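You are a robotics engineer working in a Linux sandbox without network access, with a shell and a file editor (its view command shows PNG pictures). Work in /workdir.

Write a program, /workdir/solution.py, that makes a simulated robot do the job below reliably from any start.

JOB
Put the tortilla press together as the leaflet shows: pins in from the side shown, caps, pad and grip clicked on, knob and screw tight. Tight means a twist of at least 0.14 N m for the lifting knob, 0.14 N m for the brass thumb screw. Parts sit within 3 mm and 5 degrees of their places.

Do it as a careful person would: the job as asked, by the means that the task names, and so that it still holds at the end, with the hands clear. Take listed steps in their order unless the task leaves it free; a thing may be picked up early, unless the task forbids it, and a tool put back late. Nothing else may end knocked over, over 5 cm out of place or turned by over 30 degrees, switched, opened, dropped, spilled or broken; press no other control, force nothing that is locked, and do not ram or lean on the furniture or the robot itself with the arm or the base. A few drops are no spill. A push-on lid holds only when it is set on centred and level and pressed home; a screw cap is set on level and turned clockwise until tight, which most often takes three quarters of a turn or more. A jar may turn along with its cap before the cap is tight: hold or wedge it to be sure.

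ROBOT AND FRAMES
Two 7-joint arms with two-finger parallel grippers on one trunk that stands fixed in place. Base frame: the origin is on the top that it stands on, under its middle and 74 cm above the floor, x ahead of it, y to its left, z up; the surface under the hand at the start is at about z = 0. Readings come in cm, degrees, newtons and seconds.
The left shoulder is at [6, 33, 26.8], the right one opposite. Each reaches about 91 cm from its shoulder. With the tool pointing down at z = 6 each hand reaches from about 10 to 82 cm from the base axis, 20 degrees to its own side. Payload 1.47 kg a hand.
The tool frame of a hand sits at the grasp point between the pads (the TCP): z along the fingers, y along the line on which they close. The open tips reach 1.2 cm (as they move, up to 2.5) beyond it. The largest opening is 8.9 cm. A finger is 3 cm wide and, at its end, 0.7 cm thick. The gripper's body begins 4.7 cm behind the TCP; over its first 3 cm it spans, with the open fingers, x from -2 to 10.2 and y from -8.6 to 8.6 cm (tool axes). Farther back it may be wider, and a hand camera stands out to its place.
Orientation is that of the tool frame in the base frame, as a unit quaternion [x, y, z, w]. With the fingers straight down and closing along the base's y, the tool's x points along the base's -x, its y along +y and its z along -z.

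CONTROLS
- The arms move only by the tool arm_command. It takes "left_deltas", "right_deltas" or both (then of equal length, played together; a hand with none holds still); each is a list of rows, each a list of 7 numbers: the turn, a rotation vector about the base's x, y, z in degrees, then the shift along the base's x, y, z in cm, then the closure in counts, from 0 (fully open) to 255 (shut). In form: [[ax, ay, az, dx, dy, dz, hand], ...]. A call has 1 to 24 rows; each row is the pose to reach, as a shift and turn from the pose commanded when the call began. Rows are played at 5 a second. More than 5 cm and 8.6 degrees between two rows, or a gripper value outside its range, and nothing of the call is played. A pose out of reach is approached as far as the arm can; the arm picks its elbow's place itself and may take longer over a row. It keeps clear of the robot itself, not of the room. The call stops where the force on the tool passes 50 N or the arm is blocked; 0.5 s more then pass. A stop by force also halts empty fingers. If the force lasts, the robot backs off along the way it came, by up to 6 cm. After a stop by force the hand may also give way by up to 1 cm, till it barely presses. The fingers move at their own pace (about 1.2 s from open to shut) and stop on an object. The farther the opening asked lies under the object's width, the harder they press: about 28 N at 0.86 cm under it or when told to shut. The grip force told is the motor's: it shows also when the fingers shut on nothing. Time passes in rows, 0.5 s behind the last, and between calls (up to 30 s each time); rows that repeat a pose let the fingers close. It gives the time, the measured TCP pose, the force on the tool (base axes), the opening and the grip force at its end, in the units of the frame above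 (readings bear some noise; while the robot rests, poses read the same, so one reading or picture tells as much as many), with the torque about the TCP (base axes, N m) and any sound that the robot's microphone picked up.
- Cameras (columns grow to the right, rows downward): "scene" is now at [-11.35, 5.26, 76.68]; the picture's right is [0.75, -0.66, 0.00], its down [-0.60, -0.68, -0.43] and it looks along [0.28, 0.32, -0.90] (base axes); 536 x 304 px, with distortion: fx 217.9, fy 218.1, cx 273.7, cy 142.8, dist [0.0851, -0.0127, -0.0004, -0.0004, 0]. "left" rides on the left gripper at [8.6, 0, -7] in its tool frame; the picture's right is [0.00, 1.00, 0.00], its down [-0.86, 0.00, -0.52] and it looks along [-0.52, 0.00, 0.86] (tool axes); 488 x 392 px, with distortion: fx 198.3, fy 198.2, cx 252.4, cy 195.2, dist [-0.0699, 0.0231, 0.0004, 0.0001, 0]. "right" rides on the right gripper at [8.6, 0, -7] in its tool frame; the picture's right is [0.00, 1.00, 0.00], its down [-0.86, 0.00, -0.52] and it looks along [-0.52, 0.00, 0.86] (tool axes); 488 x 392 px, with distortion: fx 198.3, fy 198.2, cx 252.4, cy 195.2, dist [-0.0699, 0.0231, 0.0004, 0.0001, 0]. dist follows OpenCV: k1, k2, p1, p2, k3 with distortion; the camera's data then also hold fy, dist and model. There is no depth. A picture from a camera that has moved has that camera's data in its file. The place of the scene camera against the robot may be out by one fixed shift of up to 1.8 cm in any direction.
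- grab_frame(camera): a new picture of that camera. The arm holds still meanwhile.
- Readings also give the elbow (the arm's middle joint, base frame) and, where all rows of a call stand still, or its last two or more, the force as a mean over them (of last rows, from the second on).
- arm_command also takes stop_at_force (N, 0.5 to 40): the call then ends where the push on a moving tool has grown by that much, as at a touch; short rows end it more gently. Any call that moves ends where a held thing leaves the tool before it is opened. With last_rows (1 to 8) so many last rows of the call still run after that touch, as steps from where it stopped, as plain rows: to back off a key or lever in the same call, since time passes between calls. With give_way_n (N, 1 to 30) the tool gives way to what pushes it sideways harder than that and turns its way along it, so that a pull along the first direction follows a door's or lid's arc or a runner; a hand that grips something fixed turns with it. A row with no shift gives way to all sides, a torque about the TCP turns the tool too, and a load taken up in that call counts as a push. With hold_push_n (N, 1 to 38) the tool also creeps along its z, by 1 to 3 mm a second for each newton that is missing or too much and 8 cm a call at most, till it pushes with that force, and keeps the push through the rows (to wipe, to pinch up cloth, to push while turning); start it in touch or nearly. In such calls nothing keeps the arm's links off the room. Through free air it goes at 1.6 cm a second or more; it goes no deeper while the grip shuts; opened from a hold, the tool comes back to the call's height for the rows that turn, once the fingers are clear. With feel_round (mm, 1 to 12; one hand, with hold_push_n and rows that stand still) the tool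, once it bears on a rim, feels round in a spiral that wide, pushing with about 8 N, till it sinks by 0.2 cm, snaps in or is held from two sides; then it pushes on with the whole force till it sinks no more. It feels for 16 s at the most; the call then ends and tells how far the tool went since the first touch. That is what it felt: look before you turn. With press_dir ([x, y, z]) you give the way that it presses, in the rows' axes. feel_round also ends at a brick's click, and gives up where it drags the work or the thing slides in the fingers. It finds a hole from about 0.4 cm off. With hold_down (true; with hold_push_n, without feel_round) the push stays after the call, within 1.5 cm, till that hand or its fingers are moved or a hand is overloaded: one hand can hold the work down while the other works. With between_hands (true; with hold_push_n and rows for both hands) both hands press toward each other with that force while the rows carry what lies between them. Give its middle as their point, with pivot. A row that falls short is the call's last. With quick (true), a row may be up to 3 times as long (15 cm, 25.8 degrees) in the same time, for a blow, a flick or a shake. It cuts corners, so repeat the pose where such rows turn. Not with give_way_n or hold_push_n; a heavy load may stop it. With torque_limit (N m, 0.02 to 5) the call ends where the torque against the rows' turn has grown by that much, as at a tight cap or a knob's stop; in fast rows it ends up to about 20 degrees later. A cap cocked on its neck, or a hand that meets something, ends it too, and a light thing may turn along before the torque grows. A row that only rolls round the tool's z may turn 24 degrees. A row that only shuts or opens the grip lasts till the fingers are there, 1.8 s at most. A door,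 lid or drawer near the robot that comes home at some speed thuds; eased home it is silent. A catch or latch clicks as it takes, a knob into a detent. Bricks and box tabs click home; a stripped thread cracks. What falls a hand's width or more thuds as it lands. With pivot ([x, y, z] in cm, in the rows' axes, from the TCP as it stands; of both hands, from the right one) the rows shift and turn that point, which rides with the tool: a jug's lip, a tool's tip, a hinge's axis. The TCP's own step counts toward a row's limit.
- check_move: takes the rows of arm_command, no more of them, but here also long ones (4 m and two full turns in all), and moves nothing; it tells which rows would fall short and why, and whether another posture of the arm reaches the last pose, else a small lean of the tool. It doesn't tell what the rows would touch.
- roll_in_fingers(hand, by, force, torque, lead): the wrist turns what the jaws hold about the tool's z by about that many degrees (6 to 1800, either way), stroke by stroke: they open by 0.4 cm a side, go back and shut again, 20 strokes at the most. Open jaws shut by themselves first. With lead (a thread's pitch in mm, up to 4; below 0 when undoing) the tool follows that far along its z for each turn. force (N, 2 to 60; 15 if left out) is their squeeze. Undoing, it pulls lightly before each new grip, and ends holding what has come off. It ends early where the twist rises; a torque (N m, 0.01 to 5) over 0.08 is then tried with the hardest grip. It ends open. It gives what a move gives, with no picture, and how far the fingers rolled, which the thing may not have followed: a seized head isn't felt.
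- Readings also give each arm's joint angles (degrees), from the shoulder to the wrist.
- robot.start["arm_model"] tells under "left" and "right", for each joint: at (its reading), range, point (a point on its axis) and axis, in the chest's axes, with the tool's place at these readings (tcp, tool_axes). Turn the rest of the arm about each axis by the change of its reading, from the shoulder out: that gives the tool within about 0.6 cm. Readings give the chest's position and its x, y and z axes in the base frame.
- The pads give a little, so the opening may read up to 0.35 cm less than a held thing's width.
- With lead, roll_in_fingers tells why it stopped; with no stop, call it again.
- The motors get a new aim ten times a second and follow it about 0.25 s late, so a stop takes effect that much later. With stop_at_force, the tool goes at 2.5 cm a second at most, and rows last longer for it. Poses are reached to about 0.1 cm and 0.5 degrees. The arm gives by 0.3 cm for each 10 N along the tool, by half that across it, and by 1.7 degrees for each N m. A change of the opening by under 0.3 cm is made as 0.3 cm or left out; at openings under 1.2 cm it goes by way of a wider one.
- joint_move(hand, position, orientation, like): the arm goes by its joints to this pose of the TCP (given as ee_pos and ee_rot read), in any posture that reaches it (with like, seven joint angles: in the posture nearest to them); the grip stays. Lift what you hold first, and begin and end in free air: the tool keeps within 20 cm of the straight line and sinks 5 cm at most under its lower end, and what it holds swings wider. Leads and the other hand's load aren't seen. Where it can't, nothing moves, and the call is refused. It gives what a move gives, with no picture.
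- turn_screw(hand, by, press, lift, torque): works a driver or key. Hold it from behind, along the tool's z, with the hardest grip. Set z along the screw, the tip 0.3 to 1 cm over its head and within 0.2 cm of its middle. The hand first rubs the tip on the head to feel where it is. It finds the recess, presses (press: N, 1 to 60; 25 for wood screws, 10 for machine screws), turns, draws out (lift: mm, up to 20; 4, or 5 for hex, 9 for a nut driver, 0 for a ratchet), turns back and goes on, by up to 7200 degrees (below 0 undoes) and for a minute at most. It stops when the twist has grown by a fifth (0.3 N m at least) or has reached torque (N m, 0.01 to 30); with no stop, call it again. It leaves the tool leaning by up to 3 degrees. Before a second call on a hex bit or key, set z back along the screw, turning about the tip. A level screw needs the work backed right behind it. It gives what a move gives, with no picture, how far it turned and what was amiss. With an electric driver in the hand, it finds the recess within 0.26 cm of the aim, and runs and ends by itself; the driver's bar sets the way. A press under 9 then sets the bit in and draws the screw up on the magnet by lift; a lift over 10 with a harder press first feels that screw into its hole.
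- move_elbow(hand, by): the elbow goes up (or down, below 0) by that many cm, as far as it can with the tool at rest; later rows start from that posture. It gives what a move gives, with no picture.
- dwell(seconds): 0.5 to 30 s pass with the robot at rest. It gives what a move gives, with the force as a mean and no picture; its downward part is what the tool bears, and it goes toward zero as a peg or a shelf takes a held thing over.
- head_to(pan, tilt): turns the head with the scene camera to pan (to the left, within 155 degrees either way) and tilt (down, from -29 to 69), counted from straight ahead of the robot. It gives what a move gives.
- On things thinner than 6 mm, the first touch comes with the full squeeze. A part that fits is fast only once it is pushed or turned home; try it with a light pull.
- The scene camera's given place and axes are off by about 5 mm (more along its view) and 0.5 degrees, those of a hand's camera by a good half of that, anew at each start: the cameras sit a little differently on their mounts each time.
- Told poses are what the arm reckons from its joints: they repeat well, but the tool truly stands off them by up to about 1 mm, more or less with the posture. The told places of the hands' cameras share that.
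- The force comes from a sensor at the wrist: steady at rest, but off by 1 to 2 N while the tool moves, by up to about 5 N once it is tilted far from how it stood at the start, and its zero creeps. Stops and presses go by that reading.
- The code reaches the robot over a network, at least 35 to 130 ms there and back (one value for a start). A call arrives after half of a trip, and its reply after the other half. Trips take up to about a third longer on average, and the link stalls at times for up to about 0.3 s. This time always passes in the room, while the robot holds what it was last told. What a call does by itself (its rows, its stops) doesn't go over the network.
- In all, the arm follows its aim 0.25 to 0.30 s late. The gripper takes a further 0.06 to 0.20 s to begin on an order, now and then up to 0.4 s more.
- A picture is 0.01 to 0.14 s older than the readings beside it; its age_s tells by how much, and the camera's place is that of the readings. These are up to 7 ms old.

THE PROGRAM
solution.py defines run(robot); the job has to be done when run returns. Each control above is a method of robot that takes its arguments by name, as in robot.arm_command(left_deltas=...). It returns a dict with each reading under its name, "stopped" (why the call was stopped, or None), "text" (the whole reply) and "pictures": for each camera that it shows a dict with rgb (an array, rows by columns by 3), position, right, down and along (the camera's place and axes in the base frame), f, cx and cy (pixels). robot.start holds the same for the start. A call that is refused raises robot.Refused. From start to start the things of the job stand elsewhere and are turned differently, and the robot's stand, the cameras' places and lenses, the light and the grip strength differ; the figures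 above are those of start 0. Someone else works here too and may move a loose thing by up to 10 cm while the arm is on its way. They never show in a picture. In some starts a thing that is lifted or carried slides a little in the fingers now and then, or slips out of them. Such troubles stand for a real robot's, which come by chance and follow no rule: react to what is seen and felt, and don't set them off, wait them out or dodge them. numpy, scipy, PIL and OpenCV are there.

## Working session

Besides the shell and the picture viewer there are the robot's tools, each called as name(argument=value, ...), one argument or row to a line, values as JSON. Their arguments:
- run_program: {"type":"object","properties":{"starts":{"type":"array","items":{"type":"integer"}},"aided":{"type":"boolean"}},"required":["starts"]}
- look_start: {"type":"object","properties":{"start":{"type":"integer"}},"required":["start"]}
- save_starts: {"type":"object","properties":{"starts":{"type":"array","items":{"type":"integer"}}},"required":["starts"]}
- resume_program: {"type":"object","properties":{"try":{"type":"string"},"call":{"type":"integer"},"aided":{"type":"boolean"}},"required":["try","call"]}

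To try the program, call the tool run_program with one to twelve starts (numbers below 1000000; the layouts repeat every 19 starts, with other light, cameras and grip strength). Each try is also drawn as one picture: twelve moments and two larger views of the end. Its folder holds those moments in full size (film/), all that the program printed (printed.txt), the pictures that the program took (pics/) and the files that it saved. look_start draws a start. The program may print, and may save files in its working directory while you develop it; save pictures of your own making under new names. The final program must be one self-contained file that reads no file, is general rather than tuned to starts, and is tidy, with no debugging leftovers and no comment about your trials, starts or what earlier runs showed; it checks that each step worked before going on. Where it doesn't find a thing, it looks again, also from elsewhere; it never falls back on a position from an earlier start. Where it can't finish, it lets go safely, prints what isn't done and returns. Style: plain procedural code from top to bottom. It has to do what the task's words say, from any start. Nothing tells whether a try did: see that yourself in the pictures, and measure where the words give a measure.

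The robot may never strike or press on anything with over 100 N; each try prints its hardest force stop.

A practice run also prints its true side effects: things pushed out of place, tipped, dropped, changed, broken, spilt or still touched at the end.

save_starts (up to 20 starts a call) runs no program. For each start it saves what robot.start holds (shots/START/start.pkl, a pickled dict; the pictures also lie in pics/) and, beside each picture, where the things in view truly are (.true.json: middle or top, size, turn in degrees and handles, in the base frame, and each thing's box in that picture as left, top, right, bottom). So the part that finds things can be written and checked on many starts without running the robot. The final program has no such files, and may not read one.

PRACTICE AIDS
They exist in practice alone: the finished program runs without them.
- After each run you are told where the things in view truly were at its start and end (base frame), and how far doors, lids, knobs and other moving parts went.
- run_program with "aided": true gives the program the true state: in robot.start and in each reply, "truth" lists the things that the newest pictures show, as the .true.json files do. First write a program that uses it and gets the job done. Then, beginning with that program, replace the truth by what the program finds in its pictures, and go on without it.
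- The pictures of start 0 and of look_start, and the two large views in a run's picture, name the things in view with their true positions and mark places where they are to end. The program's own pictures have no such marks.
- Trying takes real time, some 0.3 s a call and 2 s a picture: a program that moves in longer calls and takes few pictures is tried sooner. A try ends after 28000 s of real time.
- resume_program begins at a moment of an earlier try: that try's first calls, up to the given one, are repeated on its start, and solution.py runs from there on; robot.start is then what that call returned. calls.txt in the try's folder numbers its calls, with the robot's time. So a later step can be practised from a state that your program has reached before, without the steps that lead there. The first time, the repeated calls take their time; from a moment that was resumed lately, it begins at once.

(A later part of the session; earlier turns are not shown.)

```bash
cd /workdir && cat src/g_find.py src/h_room.py
```

```text
# ---------------------------------------------------------------- finding parts by their colours

CELL = 0.25
CORNER = np.array([-15.0, -60.0])
GRID = np.stack(np.meshgrid(np.arange(380), np.arange(680), indexing="ij"), axis=-1) * CELL + CORNER
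WOOD = {}


def cells(points):
    """Row and column indices of points in the maps of the table."""
    index = np.rint((np.asarray(points)[..., :2] - CORNER) / CELL).astype(np.int32)
    return np.clip(index[..., 0], 0, GRID.shape[0] - 1), np.clip(index[..., 1], 0, GRID.shape[1] - 1)


def fill_hull(image, uv, value):
    hull = cv2.convexHull(np.rint(uv * 8).astype(np.int32))
    cv2.fillConvexPoly(image, hull, float(value), shift=3)


def covered(view, part, T):
    """The pixels that a shape covers."""
    mask, local = np.zeros(view["rgb"].shape[:2], np.uint8), inverse(eye_of(view)) @ T
    for piece in part:
        if "corners" in piece and at(local, piece["corners"])[:, 2].min() > 1.5:
            fill_hull(mask, pixels(view, at(local, piece["corners"])), 1)
    return mask


def grown(mask, by):
    return cv2.dilate(mask, cv2.getStructuringElement(cv2.MORPH_ELLIPSE, (2 * by + 1, 2 * by + 1)))


def ramp(values, start, end):
    return np.clip((values - start) / (end - start), 0, 1)


def colours(view):
    """How much each pixel looks like each sort of surface, judged against the table's wood; and which show the room."""
    if "colours" not in view:
        room = 1 - grown(covered(view, *view["hand"]) | covered(view, view["robot"], np.eye(4)), 3)
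        red, green, blue = np.log(view["soft"] + 6).transpose(2, 0, 1)
        tones = np.stack([green, red - green, green - blue], axis=-1)
        wood = WOOD.get(view["camera"], np.array([4.8, 0.2, 0.35]))
        for tolerance in ([0.7, 0.1, 0.12], [0.3, 0.05, 0.06]):
            alike = (abs(tones - wood) < tolerance).all(axis=-1) & (room > 0)
            if alike.mean() > 0.04:
                bright = tones[alike][tones[alike][:, 0] > np.percentile(tones[alike][:, 0], 90) - 0.35]
                wood = np.median(bright, axis=0)
        WOOD.setdefault(view["camera"], wood)
        light, warm, yellow = (tones - wood).transpose(2, 0, 1)
        grey = ramp(warm, -0.05, -0.12) * ramp(yellow, -0.12, -0.21) * ramp(yellow, -0.62, -0.5)
        glint = ramp(view["soft"][..., 0], 225, 245) * ramp(yellow, -0.1, 0.05) * ramp(light, 0.4, 0.55)
        view["colours"] = {
            "room": room.astype(np.float32), "light": light,
            "white": grey * ramp(light, -0.25, 0.1), "metal": grey * ramp(light, -0.7, -0.4), "dark": grey * ramp(light, -0.15, -0.45),
            "gold": np.maximum(ramp(yellow, 0.15, 0.35) * ramp(abs(warm), 0.2, 0.13), glint),
            "blue": ramp(yellow, -0.48, -0.62), "red": ramp(warm - yellow, 0.3, 0.45) * ramp(yellow, -0.05, -0.12),
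            "wood": ramp(abs(warm), 0.12, 0.07) * ramp(abs(yellow), 0.2, 0.12) * ramp(light, -0.6, -0.35),
            "brown": ramp(abs(warm - 0.05), 0.14, 0.09) * ramp(abs(yellow + 0.09), 0.16, 0.1) * ramp(light, -0.15, -0.35)}
    return view["colours"]


def shows(view, point):
    local = at(inverse(eye_of(view)), [point])
    uv = pixels(view, local)
    return bool(local[0, 2] > 2 and in_picture(view, uv, 8)[0] and sample(colours(view)["room"], uv[None])[0, 0] > 0.5)


def from_above(views, sorts, height):
    """Maps of some sorts of surface on a level plane, and of where any view shows that plane."""
    sums = np.zeros(GRID.shape[:2] + (len(sorts) + 1,), np.float32)
    plane = np.dstack([GRID, np.full(GRID.shape[:2], height)])
    for view in views:
        local = at(inverse(eye_of(view)), plane)
        uv, tones = pixels(view, local), colours(view)
        steep = (eye_of(view)[2, 3] - height) / np.linalg.norm(local, axis=-1)
        weight = sample(tones["room"], uv) * in_picture(view, uv) * (local[..., 2] > 2) * steep ** 8
        sums += np.dstack([sample(tones[sort], uv) * weight for sort in sorts] + [weight])
    seen = sums[..., -1] > 1e-3
    return [sums[..., i] / np.maximum(sums[..., -1], 1e-3) * seen for i in range(len(sorts))], seen.astype(np.float32)


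def likely_places(name, views, allowed, count):
    """The middles and yaws at which the outline of a part fits its colour best, seen from above."""
    kind = kind_of(name)
    small = kind in ("cap", "pad", "knob", "screw")
    (own, wood, brown), seen = from_above(views, (COLOUR[kind], "wood", "brown"), 0.8 if kind in ("liner", "plate", "board") else 1.6)
    half = int((np.ptp(CORNERS[kind], axis=0).max() * 0.65 + 2.5) / CELL)
    best, best_yaw = np.full(own.shape, -9.0, np.float32), np.zeros(own.shape)
    for yaw in [0] if small else range(0, 360, 10):
        inside, T = np.zeros((2 * half + 1,) * 2, np.uint8), resting(name, (0, 0), yaw, RESTS.get(kind, (0,))[0])
        for piece in shape_of(name):
            if "corners" in piece:
                fill_hull(inside, at(T, piece["corners"])[:, 1::-1] / CELL + half, 1)
        around = grown(inside, 6) - grown(inside, 2)
        if small:
            inside = 1 - grown(1 - inside, 1)
        share = [cv2.filter2D(layer, -1, (mask / mask.sum()).astype(np.float32), borderType=cv2.BORDER_CONSTANT)
                 for layer, mask in ((own, inside), (seen, inside), (own, around), (np.minimum(wood + brown, 1), around), (seen, around))]
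        score = share[0] / np.maximum(share[1], 0.7) + (0.5 * share[3] - share[2]) / np.maximum(share[4], 0.5)
        best, best_yaw = np.maximum(best, score), np.where(score > best, yaw, best_yaw)
    best[~allowed] = -9
    places = []
    for _ in range(count):
        peak = np.unravel_index(best.argmax(), best.shape)
        if best[peak] > 0.65:
            places.append((GRID[peak], best_yaw[peak], float(best[peak])))
        best[np.linalg.norm(GRID - GRID[peak], axis=-1) < (3 if small else 8)] = -9
    return places


def colour_match(name, T, views, others=()):
    """How much more of the part's colour lies inside its outline than around it."""
    inner, outer = [], []
    for view in views:
        tones, mask = colours(view), covered(view, shape_of(name), T)
        free = tones["room"] > 0
        for part, place in others:
            free &= covered(view, part, place) == 0
        own = tones[COLOUR[kind_of(name)]]
        inner.append(own[free & (grown(1 - mask, 1) == 0)])
        outer.append(own[free & (grown(mask, 4) > grown(mask, 1))])
    inner, outer = np.concatenate(inner), np.concatenate(outer)
    return float(inner.mean() - outer.mean()) if min(len(inner), len(outer)) > 5 else 0.0


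def ends_match(name, T, views):
    """Above zero where the part's open end shows a hole and its closed end none, below zero the other way round."""
    kind, votes = kind_of(name), [0.0]
    if kind not in ("pad", "cap", "grip"):
        return 0.0
    radius, length = CORNERS[kind][:, 0].max(), CORNERS[kind][:, 2].max()
    for view in views:
        for end, outward in ((0.0, -1), (length, 1)):
            centre = at(T, (0, 0, end))
            facing = unit(eye_of(view)[:3, 3] - centre) @ T[:3, 2] * outward
            spots = project(view, at(T, np.vstack([ring((0, 0, end), Z, share * radius)["points"][:14] for share in (0.2, 0.8)])))
            if facing > 0.25 and in_picture(view, spots).all() and sample(colours(view)["room"], spots[None]).min() > 0:
                light = sample(colours(view)["light"], spots[None])[0]
                hole = ramp(np.median(light[14:]) - np.percentile(light[:14], 30), 0.04, 0.16)
                votes.append(-outward * (2 * hole - 1))
    return float(np.sum(votes) / max(1, len(votes) - 1))


def judged(name, T, views, others=(), freedom=ON_FLOOR, reaches=(8, 6, 4, 3, 2, 1.5)):
    """Fits a part; gives a mark for the fit, at best about 2, and the frame."""
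    T, share = fit(name, T, views, freedom, others=others, reaches=reaches)
    return share + colour_match(name, T, views) + 0.2 * ends_match(name, T, views), T


def best_rest(name, middle, floor, views, others=()):
    """Tries all the ways in which a round part can lie near a point. Gives marks and frames, the best first."""
    tries = [resting(name, middle, yaw, tilt, floor) for tilt in RESTS[kind_of(name)]
             for yaw in ([0] if tilt in (0, 180) else range(0, 360, 30))]
    tries = [fit(name, T, views, reaches=(8, 5, 3)) for T in tries]
    tries.sort(key=lambda found: -found[1] - colour_match(name, found[0], views) - (abs(found[0][2, 2]) > 0.99))
    return sorted((judged(name, T, views, others, reaches=(4, 3, 2, 1.5)) for T, _ in tries[:7]), key=lambda found: -found[0])


def stripe_match(T, views):
    """How much whiter the front wall of a base is than its back wall."""
    whiteness = [0.0]
    for view in views:
        spots = project(view, at(T, [[(x, end * 11.15, 3.4) for x in np.linspace(-2, 2, 9)] for end in (-1, 1)]))
        shown = in_picture(view, spots) * sample(colours(view)["room"], spots)
        grey = sample(colours(view)["metal"] * ramp(colours(view)["light"], -0.5, -0.2), spots)
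        whiteness.append(float(np.mean((grey - 0.3) * shown, axis=1) @ [1, -1]))
    return max(whiteness, key=abs)


def search(name, views, allowed, floors, before=None):
    """Looks for a part all over some views. Gives marks and frames, the best first."""
    kind, found = kind_of(name), []
    for middle, yaw, score in likely_places(name, views, allowed, 3):
        near = sorted((view for view in views if shows(view, (*middle, 1.0))), key=lambda view: np.linalg.norm(eye_of(view)[:2, 3] - middle))[:3]
        floor = 0.0 if kind in ("base", "board") else float(np.median(floors[np.linalg.norm(GRID - middle, axis=-1) < 1]))
        if not near:
            continue
        if kind in RESTS:
            tries = best_rest(name, middle, floor, near)
        else:
            start = resting(name, middle, yaw, 0, floor)
            yaws = range(0, 360, 30) if kind in ("liner", "plate") else (0, 180)
            tries = [judged(name, start @ flat(0, 0, turned) if len(yaws) > 2 else resting(name, middle, yaw + turned, 0, floor), near) for turned in yaws]
        if kind == "base":
            tries = [(mark + 0.4 * stripe_match(T, near), T) for mark, T in tries]
        if kind == "board" and before is None:
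            tries = [(mark + 0.2 * sum(colour_match(part, T @ CRADLES[part], near) for part in ("lever", "grip", "back cap", "front cap")), T) for mark, T in tries]
        if before is not None and kind in ("base", "board"):
            tries = [(mark + 0.1 * T[:3, 0] @ before[:3, 0], T) for mark, T in tries]
        mark, T = max(tries, key=lambda tried: tried[0])
        found.append((mark + score - 1.3, T))
    return sorted(found, key=lambda tried: -tried[0])


# ---------------------------------------------------------------- what stands where

WORLD = {}    # the frame of each thing that has been found
BEARER = {}   # what a thing is cradled by or fitted to
ROOM = {}     # maps of the table


def put(name, T):
    """Notes a thing's frame; what it bears goes along with it."""
    for other, bearer in BEARER.items():
        if bearer == name and name in WORLD:
            put(other, T @ inverse(WORLD[name]) @ WORLD[other])
    WORLD[name] = T


def seat_of(name):
    bearer, place = SEATS[name]
    return WORLD[bearer] @ place


def neighbours(name, reach=22.0):
    """The shapes and frames of the other things near one."""
    here = middle_of(name, WORLD[name])
    return [(shape_of(other), T) for other, T in WORLD.items()
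            if other != name and np.linalg.norm(middle_of(other, T) - here) < reach]


def heights(things):
    """A map of how high some named frames' parts stand."""
    top = np.zeros(GRID.shape[:2], np.float32)
    pieces = [at(T, piece["corners"]) for name, T in things.items() for piece in shape_of(name) if "corners" in piece]
    for corners in sorted(pieces, key=lambda corners: corners[:, 2].max()):
        fill_hull(top, (corners[:, :2] - CORNER)[:, ::-1] / CELL, corners[:, 2].max())
    return top


def all_but(*names):
    return {name: T for name, T in WORLD.items() if name not in names}


def footprint(things, margin):
    return grown((heights(things) > 0).astype(np.uint8), int(margin / CELL)) > 0


def map_room(views):
    """Maps the bare table, the things that are not the job's, and the leaflets that lean at the back."""
    (wood, grey), seen = from_above(views, ("wood", "metal"), 0.0)
    known = footprint(WORLD, 2.0)
    strange = cv2.morphologyEx(((wood < 0.3) & ~known).astype(np.uint8), cv2.MORPH_OPEN, np.ones((5, 5), np.uint8))
    depth, first = GRID[..., 0], int((47 - CORNER[0]) / CELL)
    blocked = (((strange > 0) & (grey > 0.3)) | (seen == 0) | (depth > 70))[first:]
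    foot, clear = 47 + CELL * blocked.argmax(axis=0), ~known[first + 12:first + 40].any(axis=0)
    foot = np.interp(np.arange(len(foot)), np.flatnonzero(clear), foot[clear])
    foot = cv2.erode(cv2.medianBlur(foot[None].astype(np.float32), 5), np.ones((1, 9), np.uint8))
    sheets = np.where(depth > foot, np.minimum(1.65 * (depth - foot) + 1.0, 28), 0).astype(np.float32)
    ROOM.update(sheets=sheets, strange=strange * (sheets == 0) * (seen > 0), bare=(strange == 0) & (seen > 0) & (sheets == 0))


def obstacles(*without):
    """Maps of heights: exact, for the fingers; with a margin, for the hand's body; and of the strange things."""
    exact = np.maximum(heights(all_but(*without)), ROOM["sheets"])
    return exact, cv2.dilate(exact, np.ones((9, 9), np.uint8)), cv2.dilate(ROOM["strange"].astype(np.float32), np.ones((3, 3), np.uint8))


def box_points(x, y, z, spacing):
    """Points on the faces of a box, and of its mirror image in y."""
    sides = [np.linspace(a, b, int(np.ceil((b - a) / spacing)) + 1) for a, b in (x, y, z)]
    points = np.stack(np.meshgrid(*sides), axis=-1).reshape(-1, 3)
    points = points[((points == [x[0], y[0], z[0]]) | (points == [x[1], y[1], z[1]])).any(axis=1)]
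    return np.unique(np.vstack([points, points * [1, -1, 1]]).round(3), axis=0)


def finger_points(opening):
    tip, y = tip_reach(opening), opening / 2
    return np.vstack([box_points((-1.35, 1.35), (y + 0.15, y + 0.55), (tip - 0.7, tip), 0.7),
                      box_points((-1.35, 1.35), (y + 1.05, y + 1.05), (tip - 3.5, tip - 1.65), 1.0)])


def body_points(opening):
    return np.vstack([box_points((-0.8, 0.8), (opening / 2 + 1.5, opening / 2 + 2), (-3.0, -2.0), 2),
                      box_points((-0.8, 0.8), (4.0, 4.2 + opening / 2), (-6.0, -4.5), 2),
                      box_points((-2.2, 2.2), (-5, 5), (-4.7, -4.7), 2.5), box_points((-3.7, 3.7), (-5, 5), (-26, -11), 5),
                      box_points((7.2, 10.3), (-1.4, 1.4), (-9, -6), 3.1), box_points((-6, -6), (-1.8, 1.8), (-15, -9.6), 3)])


def spread(tools, points):
    return (points.astype(np.float32) @ tools[:, :3, :3].transpose(0, 2, 1).astype(np.float32)) + tools[:, None, :3, 3].astype(np.float32)


def headroom(points, top):
    """For each set of points, the least height over a map."""
    return (points[..., 2] - top[cells(points)]).min(axis=-1)


def room_from_robot(hand, points):
    """For each set of points, the least distance left to the trunk and to the arms' pedestals."""
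    def away(centre):
        return np.linalg.norm(points[..., :2] - centre[:2], axis=-1)
    other = away(SHOULDER[OTHER[hand]]) - np.where(points[..., 2] > 15, 11.5, 7.5)
    return np.minimum(np.minimum(away(np.zeros(2)) - 5.7, away(SHOULDER[hand]) - 6.6), other).min(axis=-1)
```

```bash
cd /workdir && cat src/i_plan.py old/f_motion_old.py dev/x.py dev/mk.sh
```

```text
# ---------------------------------------------------------------- choosing grasps

# The width at which the jaws meet a part, and how far they open to take it.
WIDTH = {"base": 5.8, "liner": 1.4, "plate": 1.2, "lever": 1.4, "pin": 1.57, "cap": 1.57, "grip": 2.0, "pad": 2.4,
         "knob": 2.75, "screw": 2.45}
OPENING = {kind: width + (1.4 if kind == "cap" else 1.9) for kind, width in WIDTH.items()}
# Round parts: the stretch of the axis that the jaws can hold.
STRETCH = {"pin": (7.3, 9.1), "cap": (0, 1.78), "grip": (2.2, 5.6), "pad": (0, 1.3), "knob": (1.6, 2.7), "screw": (1.5, 2.62)}
# Grasps that leave a round part free to go on: the tool's slants to the axis, how near to the part's origin
# the fingers come, and how far they reach past the axis.
FITTING = {"pin": ((90,), (7.6,), (0.9, 0.6, 0.4)), "cap": ((90,), (1.28,), (0.55, 0.4)), "grip": ((90, 75, 105), (2.45,), (0.8, 0.5)),
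           "pad": ((0, 15, 30, 45, 60), (0.45, 0.25), (1.5, 1.1, 0.7)),
           "knob": ((0, 15, 30, 45, 60), (1.2, 1.6, 2.0), (1.5, 1.1, 0.7)),
           "screw": ((0, 15, 30, 45, 60), (1.2, 1.6, 2.0), (1.5, 1.1, 0.7))}
# Other parts: the lowest point of the finger tips, the best side for the camera, and the leans allowed.
HANDLES = {"liner": ((9.3, 0, 0.5), -90, (0, -15, 15, -30, 30)), "plate": ((0, 3.0, 0.9), 90, (0, -10, 10, -20, 20)),
           "lever": ((0, 7.0, 2.8), -90, (0, -10, 10, -20, 20))}
# From how far away a part goes to its seat, in its own axes.
LEAD_IN = {"liner": 1.2, "plate": 2.6, "lever": 2.7, "pin": 7.7, "cap": 1.7, "grip": 7.9, "pad": 1.6, "knob": 1.8, "screw": 1.8}
HOVER = 13.0
FAILED = []   # hands and tool frames that the robot could not get to


def round_grasps(kind, slants, lows, beyonds):
    """Tool frames in a round part's axes, with what speaks against each."""
    tools, costs, tip = [], [], tip_reach(WIDTH[kind])
    stretch = np.outer(np.linspace(*STRETCH[kind], 30), Z)
    length = np.ptp(STRETCH[kind])
    for slant, low, beyond, side in itertools.product(slants, lows, beyonds, (1, -1)):
        s, c = np.sin(np.radians(slant)), np.cos(np.radians(slant))
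        axes = axes_about((-s, 0, -c), (side * c, 0, -side * s))
        T = frame(np.array([1.5 * abs(c) - beyond, 0, low + 1.5 * s]) - axes[:, 2] * tip, axes)
        local = at(inverse(T), stretch)
        held = length * np.mean((abs(local[:, 0]) < 1.5) & (local[:, 2] < tip - 0.2))
        if held > 0.42:
            blind = side < 0 and kind in ("pin", "cap", "grip")
            tools.append(T)
            costs.append(3 * max(0, 1 - held / min(length, 2.5)) + (1.5 - beyond) + 3 * blind)
    return np.array(tools), np.array(costs) - min(costs)


def grasps(kind, fitting):
    if kind in HANDLES:
        point, yaw, leans = HANDLES[kind]
        tools = [pointing_down(np.add(point, Z * 1.5 * abs(np.sin(np.radians(lean)))), yaw + turned, lean) @ frame(-Z * tip_reach(WIDTH[kind]))
                 for turned in (0, 180) for lean in leans]
        return np.array(tools), np.repeat([0.0, 0.2 if kind == "liner" or not fitting else 2.0], len(leans))
    if fitting:
        return round_grasps(kind, *FITTING[kind])
    first, last = STRETCH[kind]
    return round_grasps(kind, range(0, 181, 15), np.arange(first - 2.85, last - 0.4, 0.3), (0.4, 0.7, 1.1, 1.5))


def spins(name, T):
    """All the frames that put a part in the same place."""
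    if kind_of(name) in HANDLES:
        return T[None]
    level = frame(T[:3, 3], axes_about(T[:3, 2], Z if abs(T[2, 2]) < 0.9 else X))
    return np.array([level @ flat(0, 0, spin) for spin in range(0, 360, 10)])


def raised(T, height):
    T = np.array(T)
    T[..., 2, 3] = np.maximum(T[..., 2, 3], height)
    return T


def strain(hand, tools, openings, maps, limit=1500):
    """What speaks against each of some tool frames: infinite where the hand would touch something or can't get there."""
    exact, padded, strange = maps
    lean, roll = np.degrees(np.arccos(np.clip(-tools[:, 2, 2], -1, 1))), abs(tools[:, 2, 1])
    cost = np.where((lean < 67) & (roll < 0.52), (lean / 30) ** 2 + (roll / 0.3) ** 2, np.inf)
    for failed_hand, T in FAILED:
        if failed_hand == hand:
            cost[(np.linalg.norm(tools[:, :3, 3] - T[:3, 3], axis=1) < 2.5) & (abs(tools[:, :3, :3] - T[:3, :3]).max(axis=(1, 2)) < 0.3)] = np.inf
    live = np.flatnonzero(np.isfinite(cost))
    fingers = spread(tools[live], np.vstack([finger_points(opening) for opening in openings]))
    clear = headroom(fingers, exact)
    live, fingers, clear = live[clear > 0.08], fingers[clear > 0.08], clear[clear > 0.08]
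    body = spread(tools[live], body_points(max(openings)))
    above, beside = headroom(body, padded), np.minimum(room_from_robot(hand, body), room_from_robot(hand, fingers) + 0.5)
    extra = 2 * ramp(clear, 0.3, 0.08) + 0.4 * (headroom(fingers, padded) < 0) + ramp(above, 2.5, 0.6) + 2 * ramp(beside, 2.5, 0)
    extra += 8 * (strange[cells(fingers)] * (fingers[..., 2] < 3)).mean(axis=1) + 4 * (strange[cells(body)] * ramp(body[..., 2], 14, 4)).max(axis=1)
    cost[live] += np.where((above > 0.6) & (beside > 0), extra, np.inf)
    total, live = np.full(len(tools), np.inf), live[np.argsort(cost[live])[:limit]]
    live = live[np.isfinite(cost[live])]
    if len(live):
        q, reached = postures(hand, np.concatenate([tools[live], raised(tools[live], HOVER)]))
        awkward = 1.5 * ramp(q[:, 3], 170, 178) + 1.5 * ramp(q[:, 3], 60, 25) + abs(q[:, 2]) / 15 + ramp(abs(q[:, 6]), 140, 171)
        total[live] = cost[live] + np.where(reached, awkward, np.inf).reshape(2, -1).max(axis=0)
    return total


def placing_strain(name, hand, goals, tools, lead_in):
    """What speaks against bringing a part to each goal with each grasp, as a table of grasps by goals."""
    kind, maps = kind_of(name), obstacles(name)
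    costs = [strain(hand, ((goals @ frame(Z * back))[None] @ tools[:, None]).reshape(-1, 4, 4), (WIDTH[kind], OPENING[kind]), maps)
             for back in {0.0, lead_in}]
    return np.max(costs, axis=0).reshape(len(tools), len(goals))


def best_way(name, start, goals, fitting, hands=HANDS):
    """The hand, grasp, start frame and goal frame that bring a part from its start to one of some goals, or None."""
    kind, starts, ways = kind_of(name), spins(name, start), []
    tools, costs = grasps(kind, fitting)
    for hand in hands:
        taking = strain(hand, (starts[None] @ tools[:, None]).reshape(-1, 4, 4), (WIDTH[kind], OPENING[kind]), obstacles(name), 5000)
        taking = taking.reshape(len(tools), len(starts))
        usable = np.flatnonzero(np.isfinite(taking.min(axis=1)))
        if len(usable):
            placing = placing_strain(name, hand, goals, tools[usable], LEAD_IN[kind] if fitting else 0.0)
            total = costs[usable] + taking[usable].min(axis=1) + placing.min(axis=1)
            best = total.argmin()
            ways.append({"cost": total[best], "hand": hand, "grasp": tools[usable[best]],
                         "start": starts[taking[usable[best]].argmin()], "goal": goals[placing[best].argmin()]})
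    return min((way for way in ways if np.isfinite(way["cost"])), key=lambda way: way["cost"], default=None)


def way_to_seat(name, start):
    return best_way(name, start, spins(name, seat_of(name)), True)


def free_spots(name, count=8):
    """Points of the bare table with room to set a part down, the handiest first."""
    radius = np.linalg.norm((CORNERS[kind_of(name)] - MIDDLE[kind_of(name)]), axis=1).max()
    free = ROOM["bare"] & ~footprint(all_but(name), 0.5)
    spare = cv2.distanceTransform(free.astype(np.uint8), cv2.DIST_L2, 5) * CELL - radius
    left, right, trunk = (np.linalg.norm(GRID - centre[:2], axis=-1) for centre in (SHOULDER["left"], SHOULDER["right"], np.zeros(2)))
    handy = np.minimum(spare, 6) - 0.5 * np.maximum(26 - np.minimum(left, right), 0) - 0.5 * np.maximum(16 - trunk, 0)
    handy -= 0.1 * np.maximum(np.maximum(left, right) - 62, 0) + 0.5 * np.maximum(GRID[..., 0] - 45, 0)
    handy[spare < (0.5 if radius > 6 else 1.8)] = -np.inf
    spots = []
    while len(spots) < count and np.isfinite(handy.max()):
        spots.append(GRID[np.unravel_index(handy.argmax(), handy.shape)])
        handy[np.linalg.norm(GRID - spots[-1], axis=-1) < 7] = -np.inf
    return spots


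def rests_at(name, spot, tilt):
    """Frames in which a part may be set down at a spot."""
    if kind_of(name) not in HANDLES and tilt in (0, 180):
        return spins(name, resting(name, spot, 0, tilt))
    frames = np.concatenate([spins(name, resting(name, spot, yaw, tilt)) for yaw in range(0, 360, 30)])
    return frames if kind_of(name) in HANDLES else frames[abs(frames[:, 2, 1]) < 0.05]


def way_by_table(name, start):
    """A way to a place on the table from which the part gets to its seat more easily, or None."""
    kind, ways = kind_of(name), []
    tilt = 0 if kind in HANDLES else min(RESTS[kind], key=lambda tilt: abs(tilt - angle(start[:3, 2], Z)))
    wanted = {"pad": (0, 90), "knob": (0, 90), "screw": (57, 0), "cap": (90,), "pin": (85.5,), "grip": (90,)}.get(kind, (0,))
    for spot in free_spots(name):
        for rest, hand in itertools.product([t for t in wanted if abs(t - tilt) < 100], HANDS):
            way = best_way(name, start, rests_at(name, spot, rest), False, (hand,))
            onward = way and way_to_seat(name, way["goal"])
            if onward:
                ways.append({**way, "cost": way["cost"] + onward["cost"]})
        if len(ways) >= 3:
            break
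    if not ways:
        away = [spot for spot in free_spots(name, 4) if np.linalg.norm(spot - middle_of(name, start)[:2]) > 4]
        ways = [way for way in (best_way(name, start, rests_at(name, spot, tilt), False) for spot in away) if way]
    return min(ways, key=lambda way: way["cost"], default=None)


def cramping(base):
    """How near to the pedestals, the trunk or the leaflets the hands would have to work at a base."""
    points = at(base, [(x, y, 0) for x in (-12.4, -8.5, -4.8, 6.5) for y in (-HINGE_Y, HINGE_Y)] + [(-5, -2.2, 0), (5, -2.2, 0), (0, 14, 0)])
    pedestal = np.min([np.linalg.norm((points - SHOULDER[hand])[:, :2], axis=1) for hand in HANDS], axis=0)
    return max(0.0, (20.5 - pedestal).max(), (13 - np.linalg.norm(points, axis=1)).max(), (ROOM["sheets"][cells(points + 4 * X)] / 3).max())


def roomier_place():
    """The handiest frame that the base can be slid to without touching anything."""
    base = WORLD["base"]
    mine = [name for name in WORLD if name == "base" or name in BEARER and BEARER[name] != "board"]
    taken = ~ROOM["bare"] | footprint(all_but(*mine), 1.2)
    taken |= footprint({name: T for name, T in all_but(*mine).items() if kind_of(name) in RESTS and name not in BEARER}, 3.0)
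    outline = np.vstack([ring((0, 0, 0), Z, 7.8)["points"][::3], box_points((-4.5, 4.5), (8, 11.4), (0, 0), 0.8)])
    before, best = taken[cells(at(base, outline))].sum(), (cramping(base) - 0.5, base)
    for dx, dy, yaw in itertools.product(range(-12, 13), range(-12, 13), (0, -10, 10, -20, 20)):
        def place(share):
            return flat(base[0, 3] + dx * share, base[1, 3] + dy * share, heading(base[:3, 0]) + yaw * share)
        sideways = abs(base[:2, 0] @ [dx, dy])
        cost = cramping(place(1)) + 0.1 * np.hypot(dx, dy) + 0.1 * sideways + 0.03 * abs(yaw)
        if cost < best[0] and all(taken[cells(at(place(share), outline))].sum() <= before * (1 - share) for share in (1, 0.75, 0.5)):
            best = cost, place(1)
    return best[1]


# ---------------------------------------------------------------- arms

HANDS = ("left", "right")
OTHER = {"left": "right", "right": "left"}
SHOULDER = {"left": np.array([6.0, 33.0, 26.8]), "right": np.array([6.0, -33.0, 26.8])}
LINKS = np.array([[0, 0, 0], [0, 0, 0], [0, 0, 29.3], [5.25, 0, 0], [-7.75, 0, 34.25], [0, 0, 0], [-7.6, 0, 9.7]])
JOINT_LOW = np.array([-175, -116, -175, -3, -175, -95, -175.0])
JOINT_HIGH = np.array([175, 118, 175, 181, 175, 178, 175.0])
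OPEN_GAP = 8.9
NOW = {}


class Trouble(Exception):
    """A step did not go as it should."""


def chain(hand, joints):
    """The tool's frame, and the place and axis of each joint."""
    side = -1.0 if hand == "left" else 1.0
    R, p, places, axes = np.eye(3), SHOULDER[hand], [], []
    for i, a in enumerate(np.radians(joints)):
        p = p + R @ LINKS[i]
        c, s = np.cos(a), np.sin(a)
        places.append(p)
        axes.append(R[:, 1] if i % 2 else R[:, 2] * side)
        R = R @ ([[c, 0, s], [0, 1, 0], [-s, 0, c]] if i % 2 else [[c, -s * side, 0], [s * side, c, 0], [0, 0, 1]])
    return frame(p + R[:, 2] * 15.0, R * [-1, -1, 1]), np.array(places), np.array(axes)


def posture(hand, T, margin=4.0):
    """Joint angles that put the tool at T with the elbow up, or None."""
    side = -1.0 if hand == "left" else 1.0
    wrist = T[:3, 3] - T[:3, 2] * 24.7 - SHOULDER[hand]
    if np.linalg.norm(wrist) > 72.0:
        return None
    q = np.array([heading(wrist) * side, -10, 0, 120, 0, 70, 0.0])
    rest = chain(hand, q)[0][:3, :3].T @ T[:3, :3]
    q[6] = side * np.degrees(np.arctan2(rest[1, 0] - rest[0, 1], rest[0, 0] + rest[1, 1]))
    for count in range(40):
        reached, places, axes = chain(hand, q)
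        error = np.r_[T[:3, 3] - reached[:3, 3], np.radians(rotation_between(reached, T)) * 20]
        if np.linalg.norm(error) < 0.02 and count > 5:
            return q
        J = np.r_[np.cross(axes, reached[:3, 3] - places).T, axes.T * 20]
        solver = J.T @ np.linalg.inv(J @ J.T + np.eye(6) * 0.3)
        step = np.degrees(solver @ error)
        if count < 20:
            step += (np.eye(7) - solver @ J) @ (q * [0, 0, -0.5, 0, -0.1, 0, 0])
        q = q + step * min(1.0, 20 / max(abs(step).max(), 1e-9))
        q[6] = wrap(q[6])
        q = np.clip(q, JOINT_LOW + margin, JOINT_HIGH - margin)
    return None


def note(reply):
    NOW.update({key: value for key, value in reply.items() if key != "pictures"})
    return reply


def tool(hand):
    return frame(NOW[hand + "_ee_pos"], Rotation.from_quat(NOW[hand + "_ee_rot"]).as_matrix())


def gap(hand):
    return NOW[hand + "_finger_gap"]


def force(hand):
    return np.array(NOW[hand + "_force"], float)


def tip_reach(opening):
    """How far the finger tips reach beyond the tool's origin."""
    return np.sqrt(5.5 ** 2 - (3.55 - (OPEN_GAP - opening) / 2) ** 2) - 3.0


def pointing_down(position, yaw, lean=0.0):
    """The tool pointing down with its camera towards yaw, leaning towards that side by lean."""
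    return frame(position, turn(Z, yaw) @ turn(Y, lean) @ np.diag([1.0, -1.0, -1.0]))


def play(hand, rows, **options):
    rows = [[float(v) for v in row] + [int(NOW[hand + "_closure"])] for row in rows]
    return note(NOW["robot"].arm_command(**{hand + "_deltas": rows}, **options))


def shift(hand, vector, step=3.0, turning=(0, 0, 0), rest=1, **options):
    """A straight move from the commanded pose; tells why it stopped, if it did."""
    whole = np.r_[turning, vector].astype(float)
    count = max(1, int(np.ceil(max(np.linalg.norm(whole[3:]) / step, np.linalg.norm(whole[:3]) / 7.0) - 1e-6)))
    while count > 0:
        n = min(count, 24 - rest)
        rows = [whole * (k + 1) / count for k in range(n)]
        stopped = play(hand, rows + rows[-1:] * (rest if n == count else 0), **options)["stopped"]
        if stopped:
            return stopped
        whole, count = whole - rows[-1], count - n
    return None


def move(hand, T, step=3.0, **options):
    here = tool(hand)
    return shift(hand, T[:3, 3] - here[:3, 3], step, rotation_between(here, T), **options)


def settle(hand, T, step=3.0):
    """Goes to T and trims what is left over."""
    for _ in range(3):
        stopped = move(hand, T, step)
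        if stopped:
            return stopped
        if np.linalg.norm(T[:3, 3] - tool(hand)[:3, 3]) < 0.075 and np.linalg.norm(rotation_between(tool(hand), T)) < 0.35:
            break
    return None


def set_gap(hand, opening):
    NOW[hand + "_closure"] = round(float(np.clip(255 * (1 - opening / OPEN_GAP), 0, 255)))
    play(hand, [np.zeros(6)])


def swing(hand, T):
    joints = posture(hand, T)
    if joints is None:
        raise Trouble("the %s hand can't reach %s" % (hand, np.round(T[:3, 3])))
    return note(NOW["robot"].joint_move(hand=hand, position=T[:3, 3].tolist(), like=joints.tolist(),
                                        orientation=Rotation.from_matrix(T[:3, :3]).as_quat().tolist()))["stopped"]


def raised(T, height):
    return frame((T[0, 3], T[1, 3], max(T[2, 3], height)), T[:3, :3])


def travel(hand, T, height=16.0):
    stopped = None
    if tool(hand)[2, 3] < height - 0.5:
        stopped = move(hand, raised(tool(hand), height), rest=0)
    return stopped or swing(hand, raised(T, height)) or move(hand, T)


def look(camera):
    picture = NOW["robot"].grab_frame(camera=camera)
    NOW['truth'] = picture.get('truth')
    view = make_view(picture["pictures"][camera], camera)
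    view["tools"] = {hand: (tool(hand), gap(hand)) for hand in HANDS}
    return view


def begin(robot):
    note(robot.start)
    NOW.update(robot=robot, left_closure=0, right_closure=0)


import pickle, time
np.set_printoptions(precision=2, suppress=True, linewidth=200)
def say(tag,hand='left'):
    print(tag,'t',NOW['clock'],NOW[hand+'_ee_pos'],'F',NOW[hand+'_force'],'M',NOW[hand+'_moment'],'gap',gap(hand),NOW[hand+'_gripper_force'],NOW['stopped'],[l for l in NOW['text'].split('\n') if not l.startswith(('left','right','chest','head','clock'))])
def truth(name):
    ts=[t for t in (NOW.get('truth') or []) if t['name']==name]
    return [(t['centre'],t['yaw'],t['tilt']) for t in ts]
def pose_str(T): return '%s yaw %.2f z-axis %s'%(T[:3,3],heading(T[:3,0]),np.round(T[:3,2],3))
def probe(hand,vec,n,step=0.1,limit=25,tag='probe'):
    for i in range(n):
        s=shift(hand,vec,step); say(tag,hand)
        if s or np.linalg.norm(force(hand))>limit: break
def overlay(v,things,name,sc=3):
    im=cv2.resize(v['rgb'][:,:,::-1],None,fx=sc,fy=sc,interpolation=cv2.INTER_CUBIC)
    for i,(part,T) in enumerate(things):
        _,uv,_=seen_edges(v,part,T,hands_in(v)+things[:i]+things[i+1:])
        for u in uv: cv2.circle(im,tuple(int(round(x*16)) for x in (u+.5)*sc-.5),10,(0,255,0),-1,cv2.LINE_AA,4)
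    cv2.imwrite(name,im)
def extra(): return [l for l in NOW['text'].split('\n') if not l.startswith(('left','right','chest','head','clock'))]
#!/bin/bash
# mk.sh experiment.py : library + experiment -> solution.py
cd /workdir; cat $(ls src/[a-y]_*.py) dev/x.py $1 > solution.py; python3 -c "import ast;ast.parse(open('solution.py').read())"; date
```

```bash
cd /workdir && cat dev/g9.py dev/logs.py dev/lay.py; cat dev/e16.py; ls /tmp/world*.pkl; cat all_true.txt | head -60
```

```text
exec(open('/workdir/dev/logs.py').read())
ims=[]; keep={}
for s in [int(a) for a in sys.argv[1:]]:
    vs=survey21(s); tr=truths(s); t0=time.time(); out=[]; WORLD.clear(); BEARER.clear()
    for n in ('base','board','liner','plate','pad','knob','screw'):
        allowed=(GRID[...,0]>0)&(GRID[...,0]<62)&~footprint({k:T for k,T in WORLD.items() if k!='board' or n not in RESTS},0.6)
        t=tr[TN[n]][0]; o=[]; f=search(n,vs,allowed,heights({k:T for k,T in WORLD.items() if k=='board'}).clip(0,.8))
        for sc,T in f:
            d=np.linalg.norm(middle_of(n,T)[:2]-t['centre'][:2])
            o.append('%s%.2f'%('*' if d<2.5 else '',sc)+('' if d>2.5 else '(%.1f,%d)'%(d,wrap(heading(T[:3,0])-t['yaw']) if n not in RESTS else angle(T[:3,2],Z)-t['tilt'])))
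        out.append(n+' '+','.join(o)); WORLD[n]=f[0][1]
        if n=='board':
            for k,c in CRADLES.items(): WORLD[k]=WORLD[n]@c; BEARER[k]='board'
    map_room(vs); print(s,' | '.join(out),'%.1fs'%(time.time()-t0))
    pickle.dump((WORLD,BEARER,ROOM),open(f'/tmp/world{s}.pkl','wb'))
    h=np.maximum(heights(WORLD),ROOM['sheets']); im=np.dstack([ROOM['bare']*120,np.clip(h*30,0,255),ROOM['strange']*255]).astype(np.uint8)
    ims.append(im[::-1,::-1])
grid(ims,2,'/tmp/m%s.png'%sys.argv[1])
import pickle,glob,sys,time
for f in sorted(glob.glob('/workdir/src/[a-y]_*.py')): exec(open(f).read())
np.set_printoptions(precision=2, suppress=True, linewidth=200)
def views(run):
    out=pickle.load(open(f'/workdir/runs/{run}/log.pkl','rb'))
    for v in out:
        v['soft']=cv2.GaussianBlur(v['rgb'].astype(np.float32),(0,0),0.7); v['dist']=np.array(v['dist'])
        if 'tools' in v: T,g=v['tools'][v['camera']]; v['hand']=(finger_shapes(g),T); v['gap']=g; v['robot']=robot_shapes(v['joints'],v['camera'])
    return out
def grid(ims,cols,out):
    H=max(i.shape[0] for i in ims);W=max(i.shape[1] for i in ims)
    ims=[cv2.copyMakeBorder(i,0,H-i.shape[0],0,W-i.shape[1],0) for i in ims]
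    while len(ims)%cols: ims.append(ims[0]*0)
    cv2.imwrite(out,np.vstack([np.hstack(ims[i:i+cols]) for i in range(0,len(ims),cols)]))
MOUNTS=pickle.load(open('/workdir/dev/mounts21.pkl','rb'))
def survey21(s,tags=('survey',)):
    WOOD.clear()
    for h in HANDS: MOUNT[h]=MOUNTS[s,h]
    return [v for v in views(f'021_start{s}') if v['tag'] in tags]
def truths(s):
    out={}
    for v in views(f'021_start{s}'):
        for t in v['truth'] or []:
            l=out.setdefault(t['name'],[])
            if not any(np.linalg.norm(np.subtract(t['centre'],u['centre']))<1 for u in l): l.append(t)
    return out
TN={'base':'press base','board':'parts board','liner':'press liner','plate':'top plate','pad':'lever pad','knob':'lifting knob','screw':'brass thumb screw','lever':'press lever','grip':'lever grip','pin':'hinge pin','cap':'pin cap'}
import re
L={}
for line in open('/workdir/all_true.txt'):
    if line.startswith('=='): s=int(line.split()[1]); L[s]=[]; continue
    m=re.match(r'\s+(.*?) (\[.*?\]) (\[.*?\]) (\S+) (\S+)',line); L[s].append((m[1],eval(m[2]),float(m[4]),float(m[5]),eval(m[3])))
if __name__=='__main__':
  for s,ts in L.items():
    out=[]
    for n,k in (('press base','B'),('press liner','Li'),('top plate','P'),('parts board','D'),('lever grip','g'),('lever pad','pad'),('lifting knob','kn'),('brass thumb screw','sc'),('press leaflet','lf')):
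        t=[t for t in ts if t[0]==n]
        out.append(k+(' %.0f,%.0f'%tuple(t[0][1][:2])+(' z%.1f t%.0f'%(t[0][1][2],t[0][3]) if k in('pad','kn','sc') else ' %.0f'%t[0][2]) if t else ' -'))
    print(s,' | '.join(out))
  print(sorted({(t[0],tuple(t[4])) for ts in L.values() for t in ts}))
def run(robot):
    begin(robot); rng=np.random.default_rng(1); log=[]
    park={'left':pointing_down((14,72,36),70),'right':pointing_down((26,-38,36),0)}
    for h in ('right','left'):
        swing(OTHER[h],park[OTHER[h]]); swing(h,pointing_down((36,SHOULDER[h][1]*.3,20),0))
        for k in range(450):
            m=k%3
            if m==0: c=np.array([6,33.]); r=rng.uniform(9,24); a=rng.uniform(-110,110)
            elif m==1: c=np.zeros(2); r=rng.uniform(6,20); a=rng.uniform(-100,100)
            else: c=SHOULDER[h][:2]; r=rng.uniform(15,85); a=rng.uniform(-90,80) if h=='left' else rng.uniform(0,90)
            p=c+r*np.array([np.cos(np.radians(a)),np.sin(np.radians(a))])
            lean=rng.uniform(-35,65) if m==2 else rng.choice([0,0,-20,20])
            T=pointing_down((p[0],p[1],rng.uniform(3,8)),rng.uniform(-180,180),lean)
            row=np.r_[rotation_between(tool(h),T),T[:3,3]-tool(h)[:3,3],150]
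            t=robot.check_move(**{h+'_deltas':[row.tolist()]})['text']
            log.append((h,T,t,{g:NOW[g+'_joint angles'] for g in HANDS}))
    pickle.dump(log,open('reach.pkl','wb'))
/tmp/world0.pkl
/tmp/world10.pkl
/tmp/world11.pkl
/tmp/world12.pkl
/tmp/world2.pkl
/tmp/world3.pkl
/tmp/world4.pkl
/tmp/world5.pkl
/tmp/world6.pkl
/tmp/world7.pkl
/tmp/world8.pkl
/tmp/world9.pkl
== 0 [44.14, 46.46, 25.74] [39.06, 2.94, 32.04] [48.5, 64.7] [0.0, 0.01, 26.79] [-11.35   5.26  76.68] 198.3 (392, 488, 3)
   press base [36.5, 37.1, 2.4] [15.6, 22.8, 4.8] -92.0 0 [0.0, 4.8]
   press liner [38.5, 62.0, 1.2] [17.0, 14.0, 2.4] -91.0 0 [0.0, 2.4]
   top plate [8.0, 56.4, 1.6] [15.6, 18.6, 3.1] -99.0 1 [-0.2, 3.3]
   press lever [25.1, 22.0, 3.3] [3.6, 5.1, 20.8] -96.0 90 [0.8, 5.9]
   hinge pin [14.0, 13.7, 2.1] [1.6, 1.6, 9.1] 174.0 90 [1.1, 3.1]
   hinge pin [19.0, 13.2, 2.1] [1.6, 1.6, 9.1] 174.0 90 [1.1, 3.1]
   pin cap [13.4, 6.6, 1.6] [1.6, 1.6, 1.8] 174.0 90 [0.7, 2.5]
   pin cap [18.4, 6.1, 1.6] [1.6, 1.6, 1.8] 174.0 90 [0.7, 2.5]
   lever pad [51.8, 4.6, 0.7] [2.4, 2.4, 1.4] -106.0 0 [0.0, 1.4]
   lifting knob [46.7, 9.8, 1.5] [2.8, 2.8, 2.9] -9.0 180 [0.0, 2.9]
   brass thumb screw [23.5, 9.2, 2.1] [2.5, 2.5, 2.6] 122.0 0 [0.8, 3.4]
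   lever grip [31.4, 14.6, 1.9] [2.2, 2.2, 7.8] -96.0 90 [0.6, 3.1]
   press leaflet [62.8, 40.2, 13.3] [42.0, 19.3, 26.5] -90.0 0 [0.0, 26.5]
   sausage slice [42.0, -2.7, 1.5] [3.0, 3.0, 1.6] -82.0 0 [0.7, 2.3]
   sausage slice [35.5, -2.7, 1.5] [3.0, 3.0, 1.6] -90.0 0 [0.7, 2.3]
   cheese cube [42.0, -8.7, 1.7] [2.0, 2.0, 2.0] -82.0 0 [0.7, 2.7]
== 1 [43.04, 39.9, 26.86] [46.14, 2.65, 33.65] [34.4, 60.8] [-0.0, 0.01, 26.79] [-9.71  4.31 77.18] 198.3 (392, 488, 3)
   press base [30.2, 26.7, 2.4] [15.6, 22.8, 4.8] -85.0 0 [0.0, 4.8]
   press liner [40.3, 49.4, 1.2] [17.0, 14.0, 2.4] -92.0 0 [0.0, 2.4]
   top plate [19.4, 47.5, 1.6] [15.6, 18.6, 3.1] 9.0 1 [0.0, 3.3]
   press lever [28.8, 10.9, 3.3] [3.6, 5.1, 20.8] -93.0 90 [0.8, 5.9]
   hinge pin [18.1, 2.2, 2.1] [1.6, 1.6, 9.1] 177.0 90 [1.1, 3.1]
   hinge pin [23.1, 1.9, 2.1] [1.6, 1.6, 9.1] 177.0 90 [1.1, 3.1]
   pin cap [17.7, -4.9, 1.6] [1.6, 1.6, 1.8] 177.0 90 [0.7, 2.5]
   pin cap [22.7, -5.2, 1.6] [1.6, 1.6, 1.8] 177.0 90 [0.7, 2.5]
   lever pad [47.5, 19.0, 0.7] [2.4, 2.4, 1.4] -90.0 0 [0.0, 1.4]
   lifting knob [48.2, -0.8, 1.5] [2.8, 2.8, 2.9] 64.0 0 [0.0, 2.9]
   brass thumb screw [28.3, -4.5, 2.1] [2.5, 2.5, 2.6] 139.0 0 [0.8, 3.4]
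   lever grip [35.3, 3.8, 1.9] [2.2, 2.2, 7.8] -93.0 90 [0.6, 3.1]
   press leaflet [62.8, 25.3, 13.3] [42.0, 19.3, 26.5] -91.0 0 [0.0, 26.5]
   rubber pad [23.8, 50.5, 0.1] [13.0, 13.0, 0.2] -85.0 0 [0.0, 0.2]
   sausage slice [42.0, -12.7, 1.5] [3.0, 3.0, 1.6] -82.0 0 [0.7, 2.3]
   parts board [29.6, 3.3, 2.6] [21.0, 28.0, 5.2] -93.0 0 [0.0, 5.2]
== 2 [38.95, 50.89, 28.26] [38.97, 3.71, 32.24] [26.6, 58.3] [0.02, 0.0, 26.79] [-8.86  3.57 77.52] 198.3 (392, 488, 3)
   press base [27.3, 28.8, 2.4] [15.6, 22.8, 4.8] 102.0 0 [0.0, 4.8]
   press liner [39.7, 51.9, 1.2] [17.0, 14.0, 2.4] -97.0 0 [0.0, 2.4]
   top plate [15.4, 52.4, 1.6] [15.6, 18.6, 3.1] 141.0 0 [0.0, 3.1]
   press lever [36.3, 12.0, 3.3] [3.6, 5.1, 20.8] -89.0 90 [0.8, 5.9]
   hinge pin [26.2, 2.6, 2.1] [1.6, 1.6, 9.1] -179.0 90 [1.1, 3.1]
   hinge pin [31.2, 2.6, 2.1] [1.6, 1.6, 9.1] -179.0 90 [1.1, 3.1]
   pin cap [26.4, -4.5, 1.6] [1.6, 1.6, 1.8] -179.0 90 [0.7, 2.5]
   pin cap [31.4, -4.4, 1.6] [1.6, 1.6, 1.8] -179.0 90 [0.7, 2.5]
   lever pad [52.4, -10.4, 0.7] [2.4, 2.4, 1.4] 86.0 0 [0.0, 1.4]
   lifting knob [19.1, 8.4, 1.5] [2.8, 2.8, 2.9] 16.0 0 [0.0, 2.9]
   brass thumb screw [45.0, 28.5, 1.3] [2.5, 2.5, 2.6] -1.0 0 [0.0, 2.6]
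   lever grip [43.3, 5.5, 1.9] [2.2, 2.2, 7.8] -89.0 90 [0.6, 3.1]
   parts board [37.6, 4.6, 2.6] [21.0, 28.0, 5.2] -89.0 0 [0.0, 5.2]
   rubber pad [21.9, 47.9, 0.1] [13.0, 13.0, 0.2] -80.0 0 [0.0, 0.2]
   sausage slice [42.0, -12.7, 1.5] [3.0, 3.0, 1.6] -82.0 0 [0.7, 2.3]
   sausage slice [35.5, -12.7, 1.5] [3.0, 3.0, 1.6] -90.0 0 [0.7, 2.3]
== 3 [41.17, 49.19, 31.31] [38.82, 5.24, 33.33] [38.7, 59.9] [-0.0, -0.01, 26.8] [-9.95  4.85 77.31] 198.3 (392, 488, 3)
   press base [31.9, 35.1, 2.4] [15.6, 22.8, 4.8] -92.0 0 [0.0, 4.8]
   press liner [36.9, 62.3, 1.2] [17.0, 14.0, 2.4] -12.0 0 [0.0, 2.4]
   top plate [8.8, 59.1, 1.6] [15.6, 18.6, 3.1] 180.0 2 [-0.3, 3.5]
   press lever [35.2, 21.0, 3.3] [3.6, 5.1, 20.8] -93.0 90 [0.8, 5.9]
   hinge pin [24.6, 12.1, 2.1] [1.6, 1.6, 9.1] 178.0 90 [1.1, 3.1]
   hinge pin [29.6, 11.9, 2.1] [1.6, 1.6, 9.1] 178.0 90 [1.1, 3.1]
   pin cap [24.4, 5.0, 1.6] [1.6, 1.6, 1.8] 177.0 90 [0.7, 2.5]
   pin cap [29.4, 4.8, 1.6] [1.6, 1.6, 1.8] 177.0 90 [0.7, 2.5]
```

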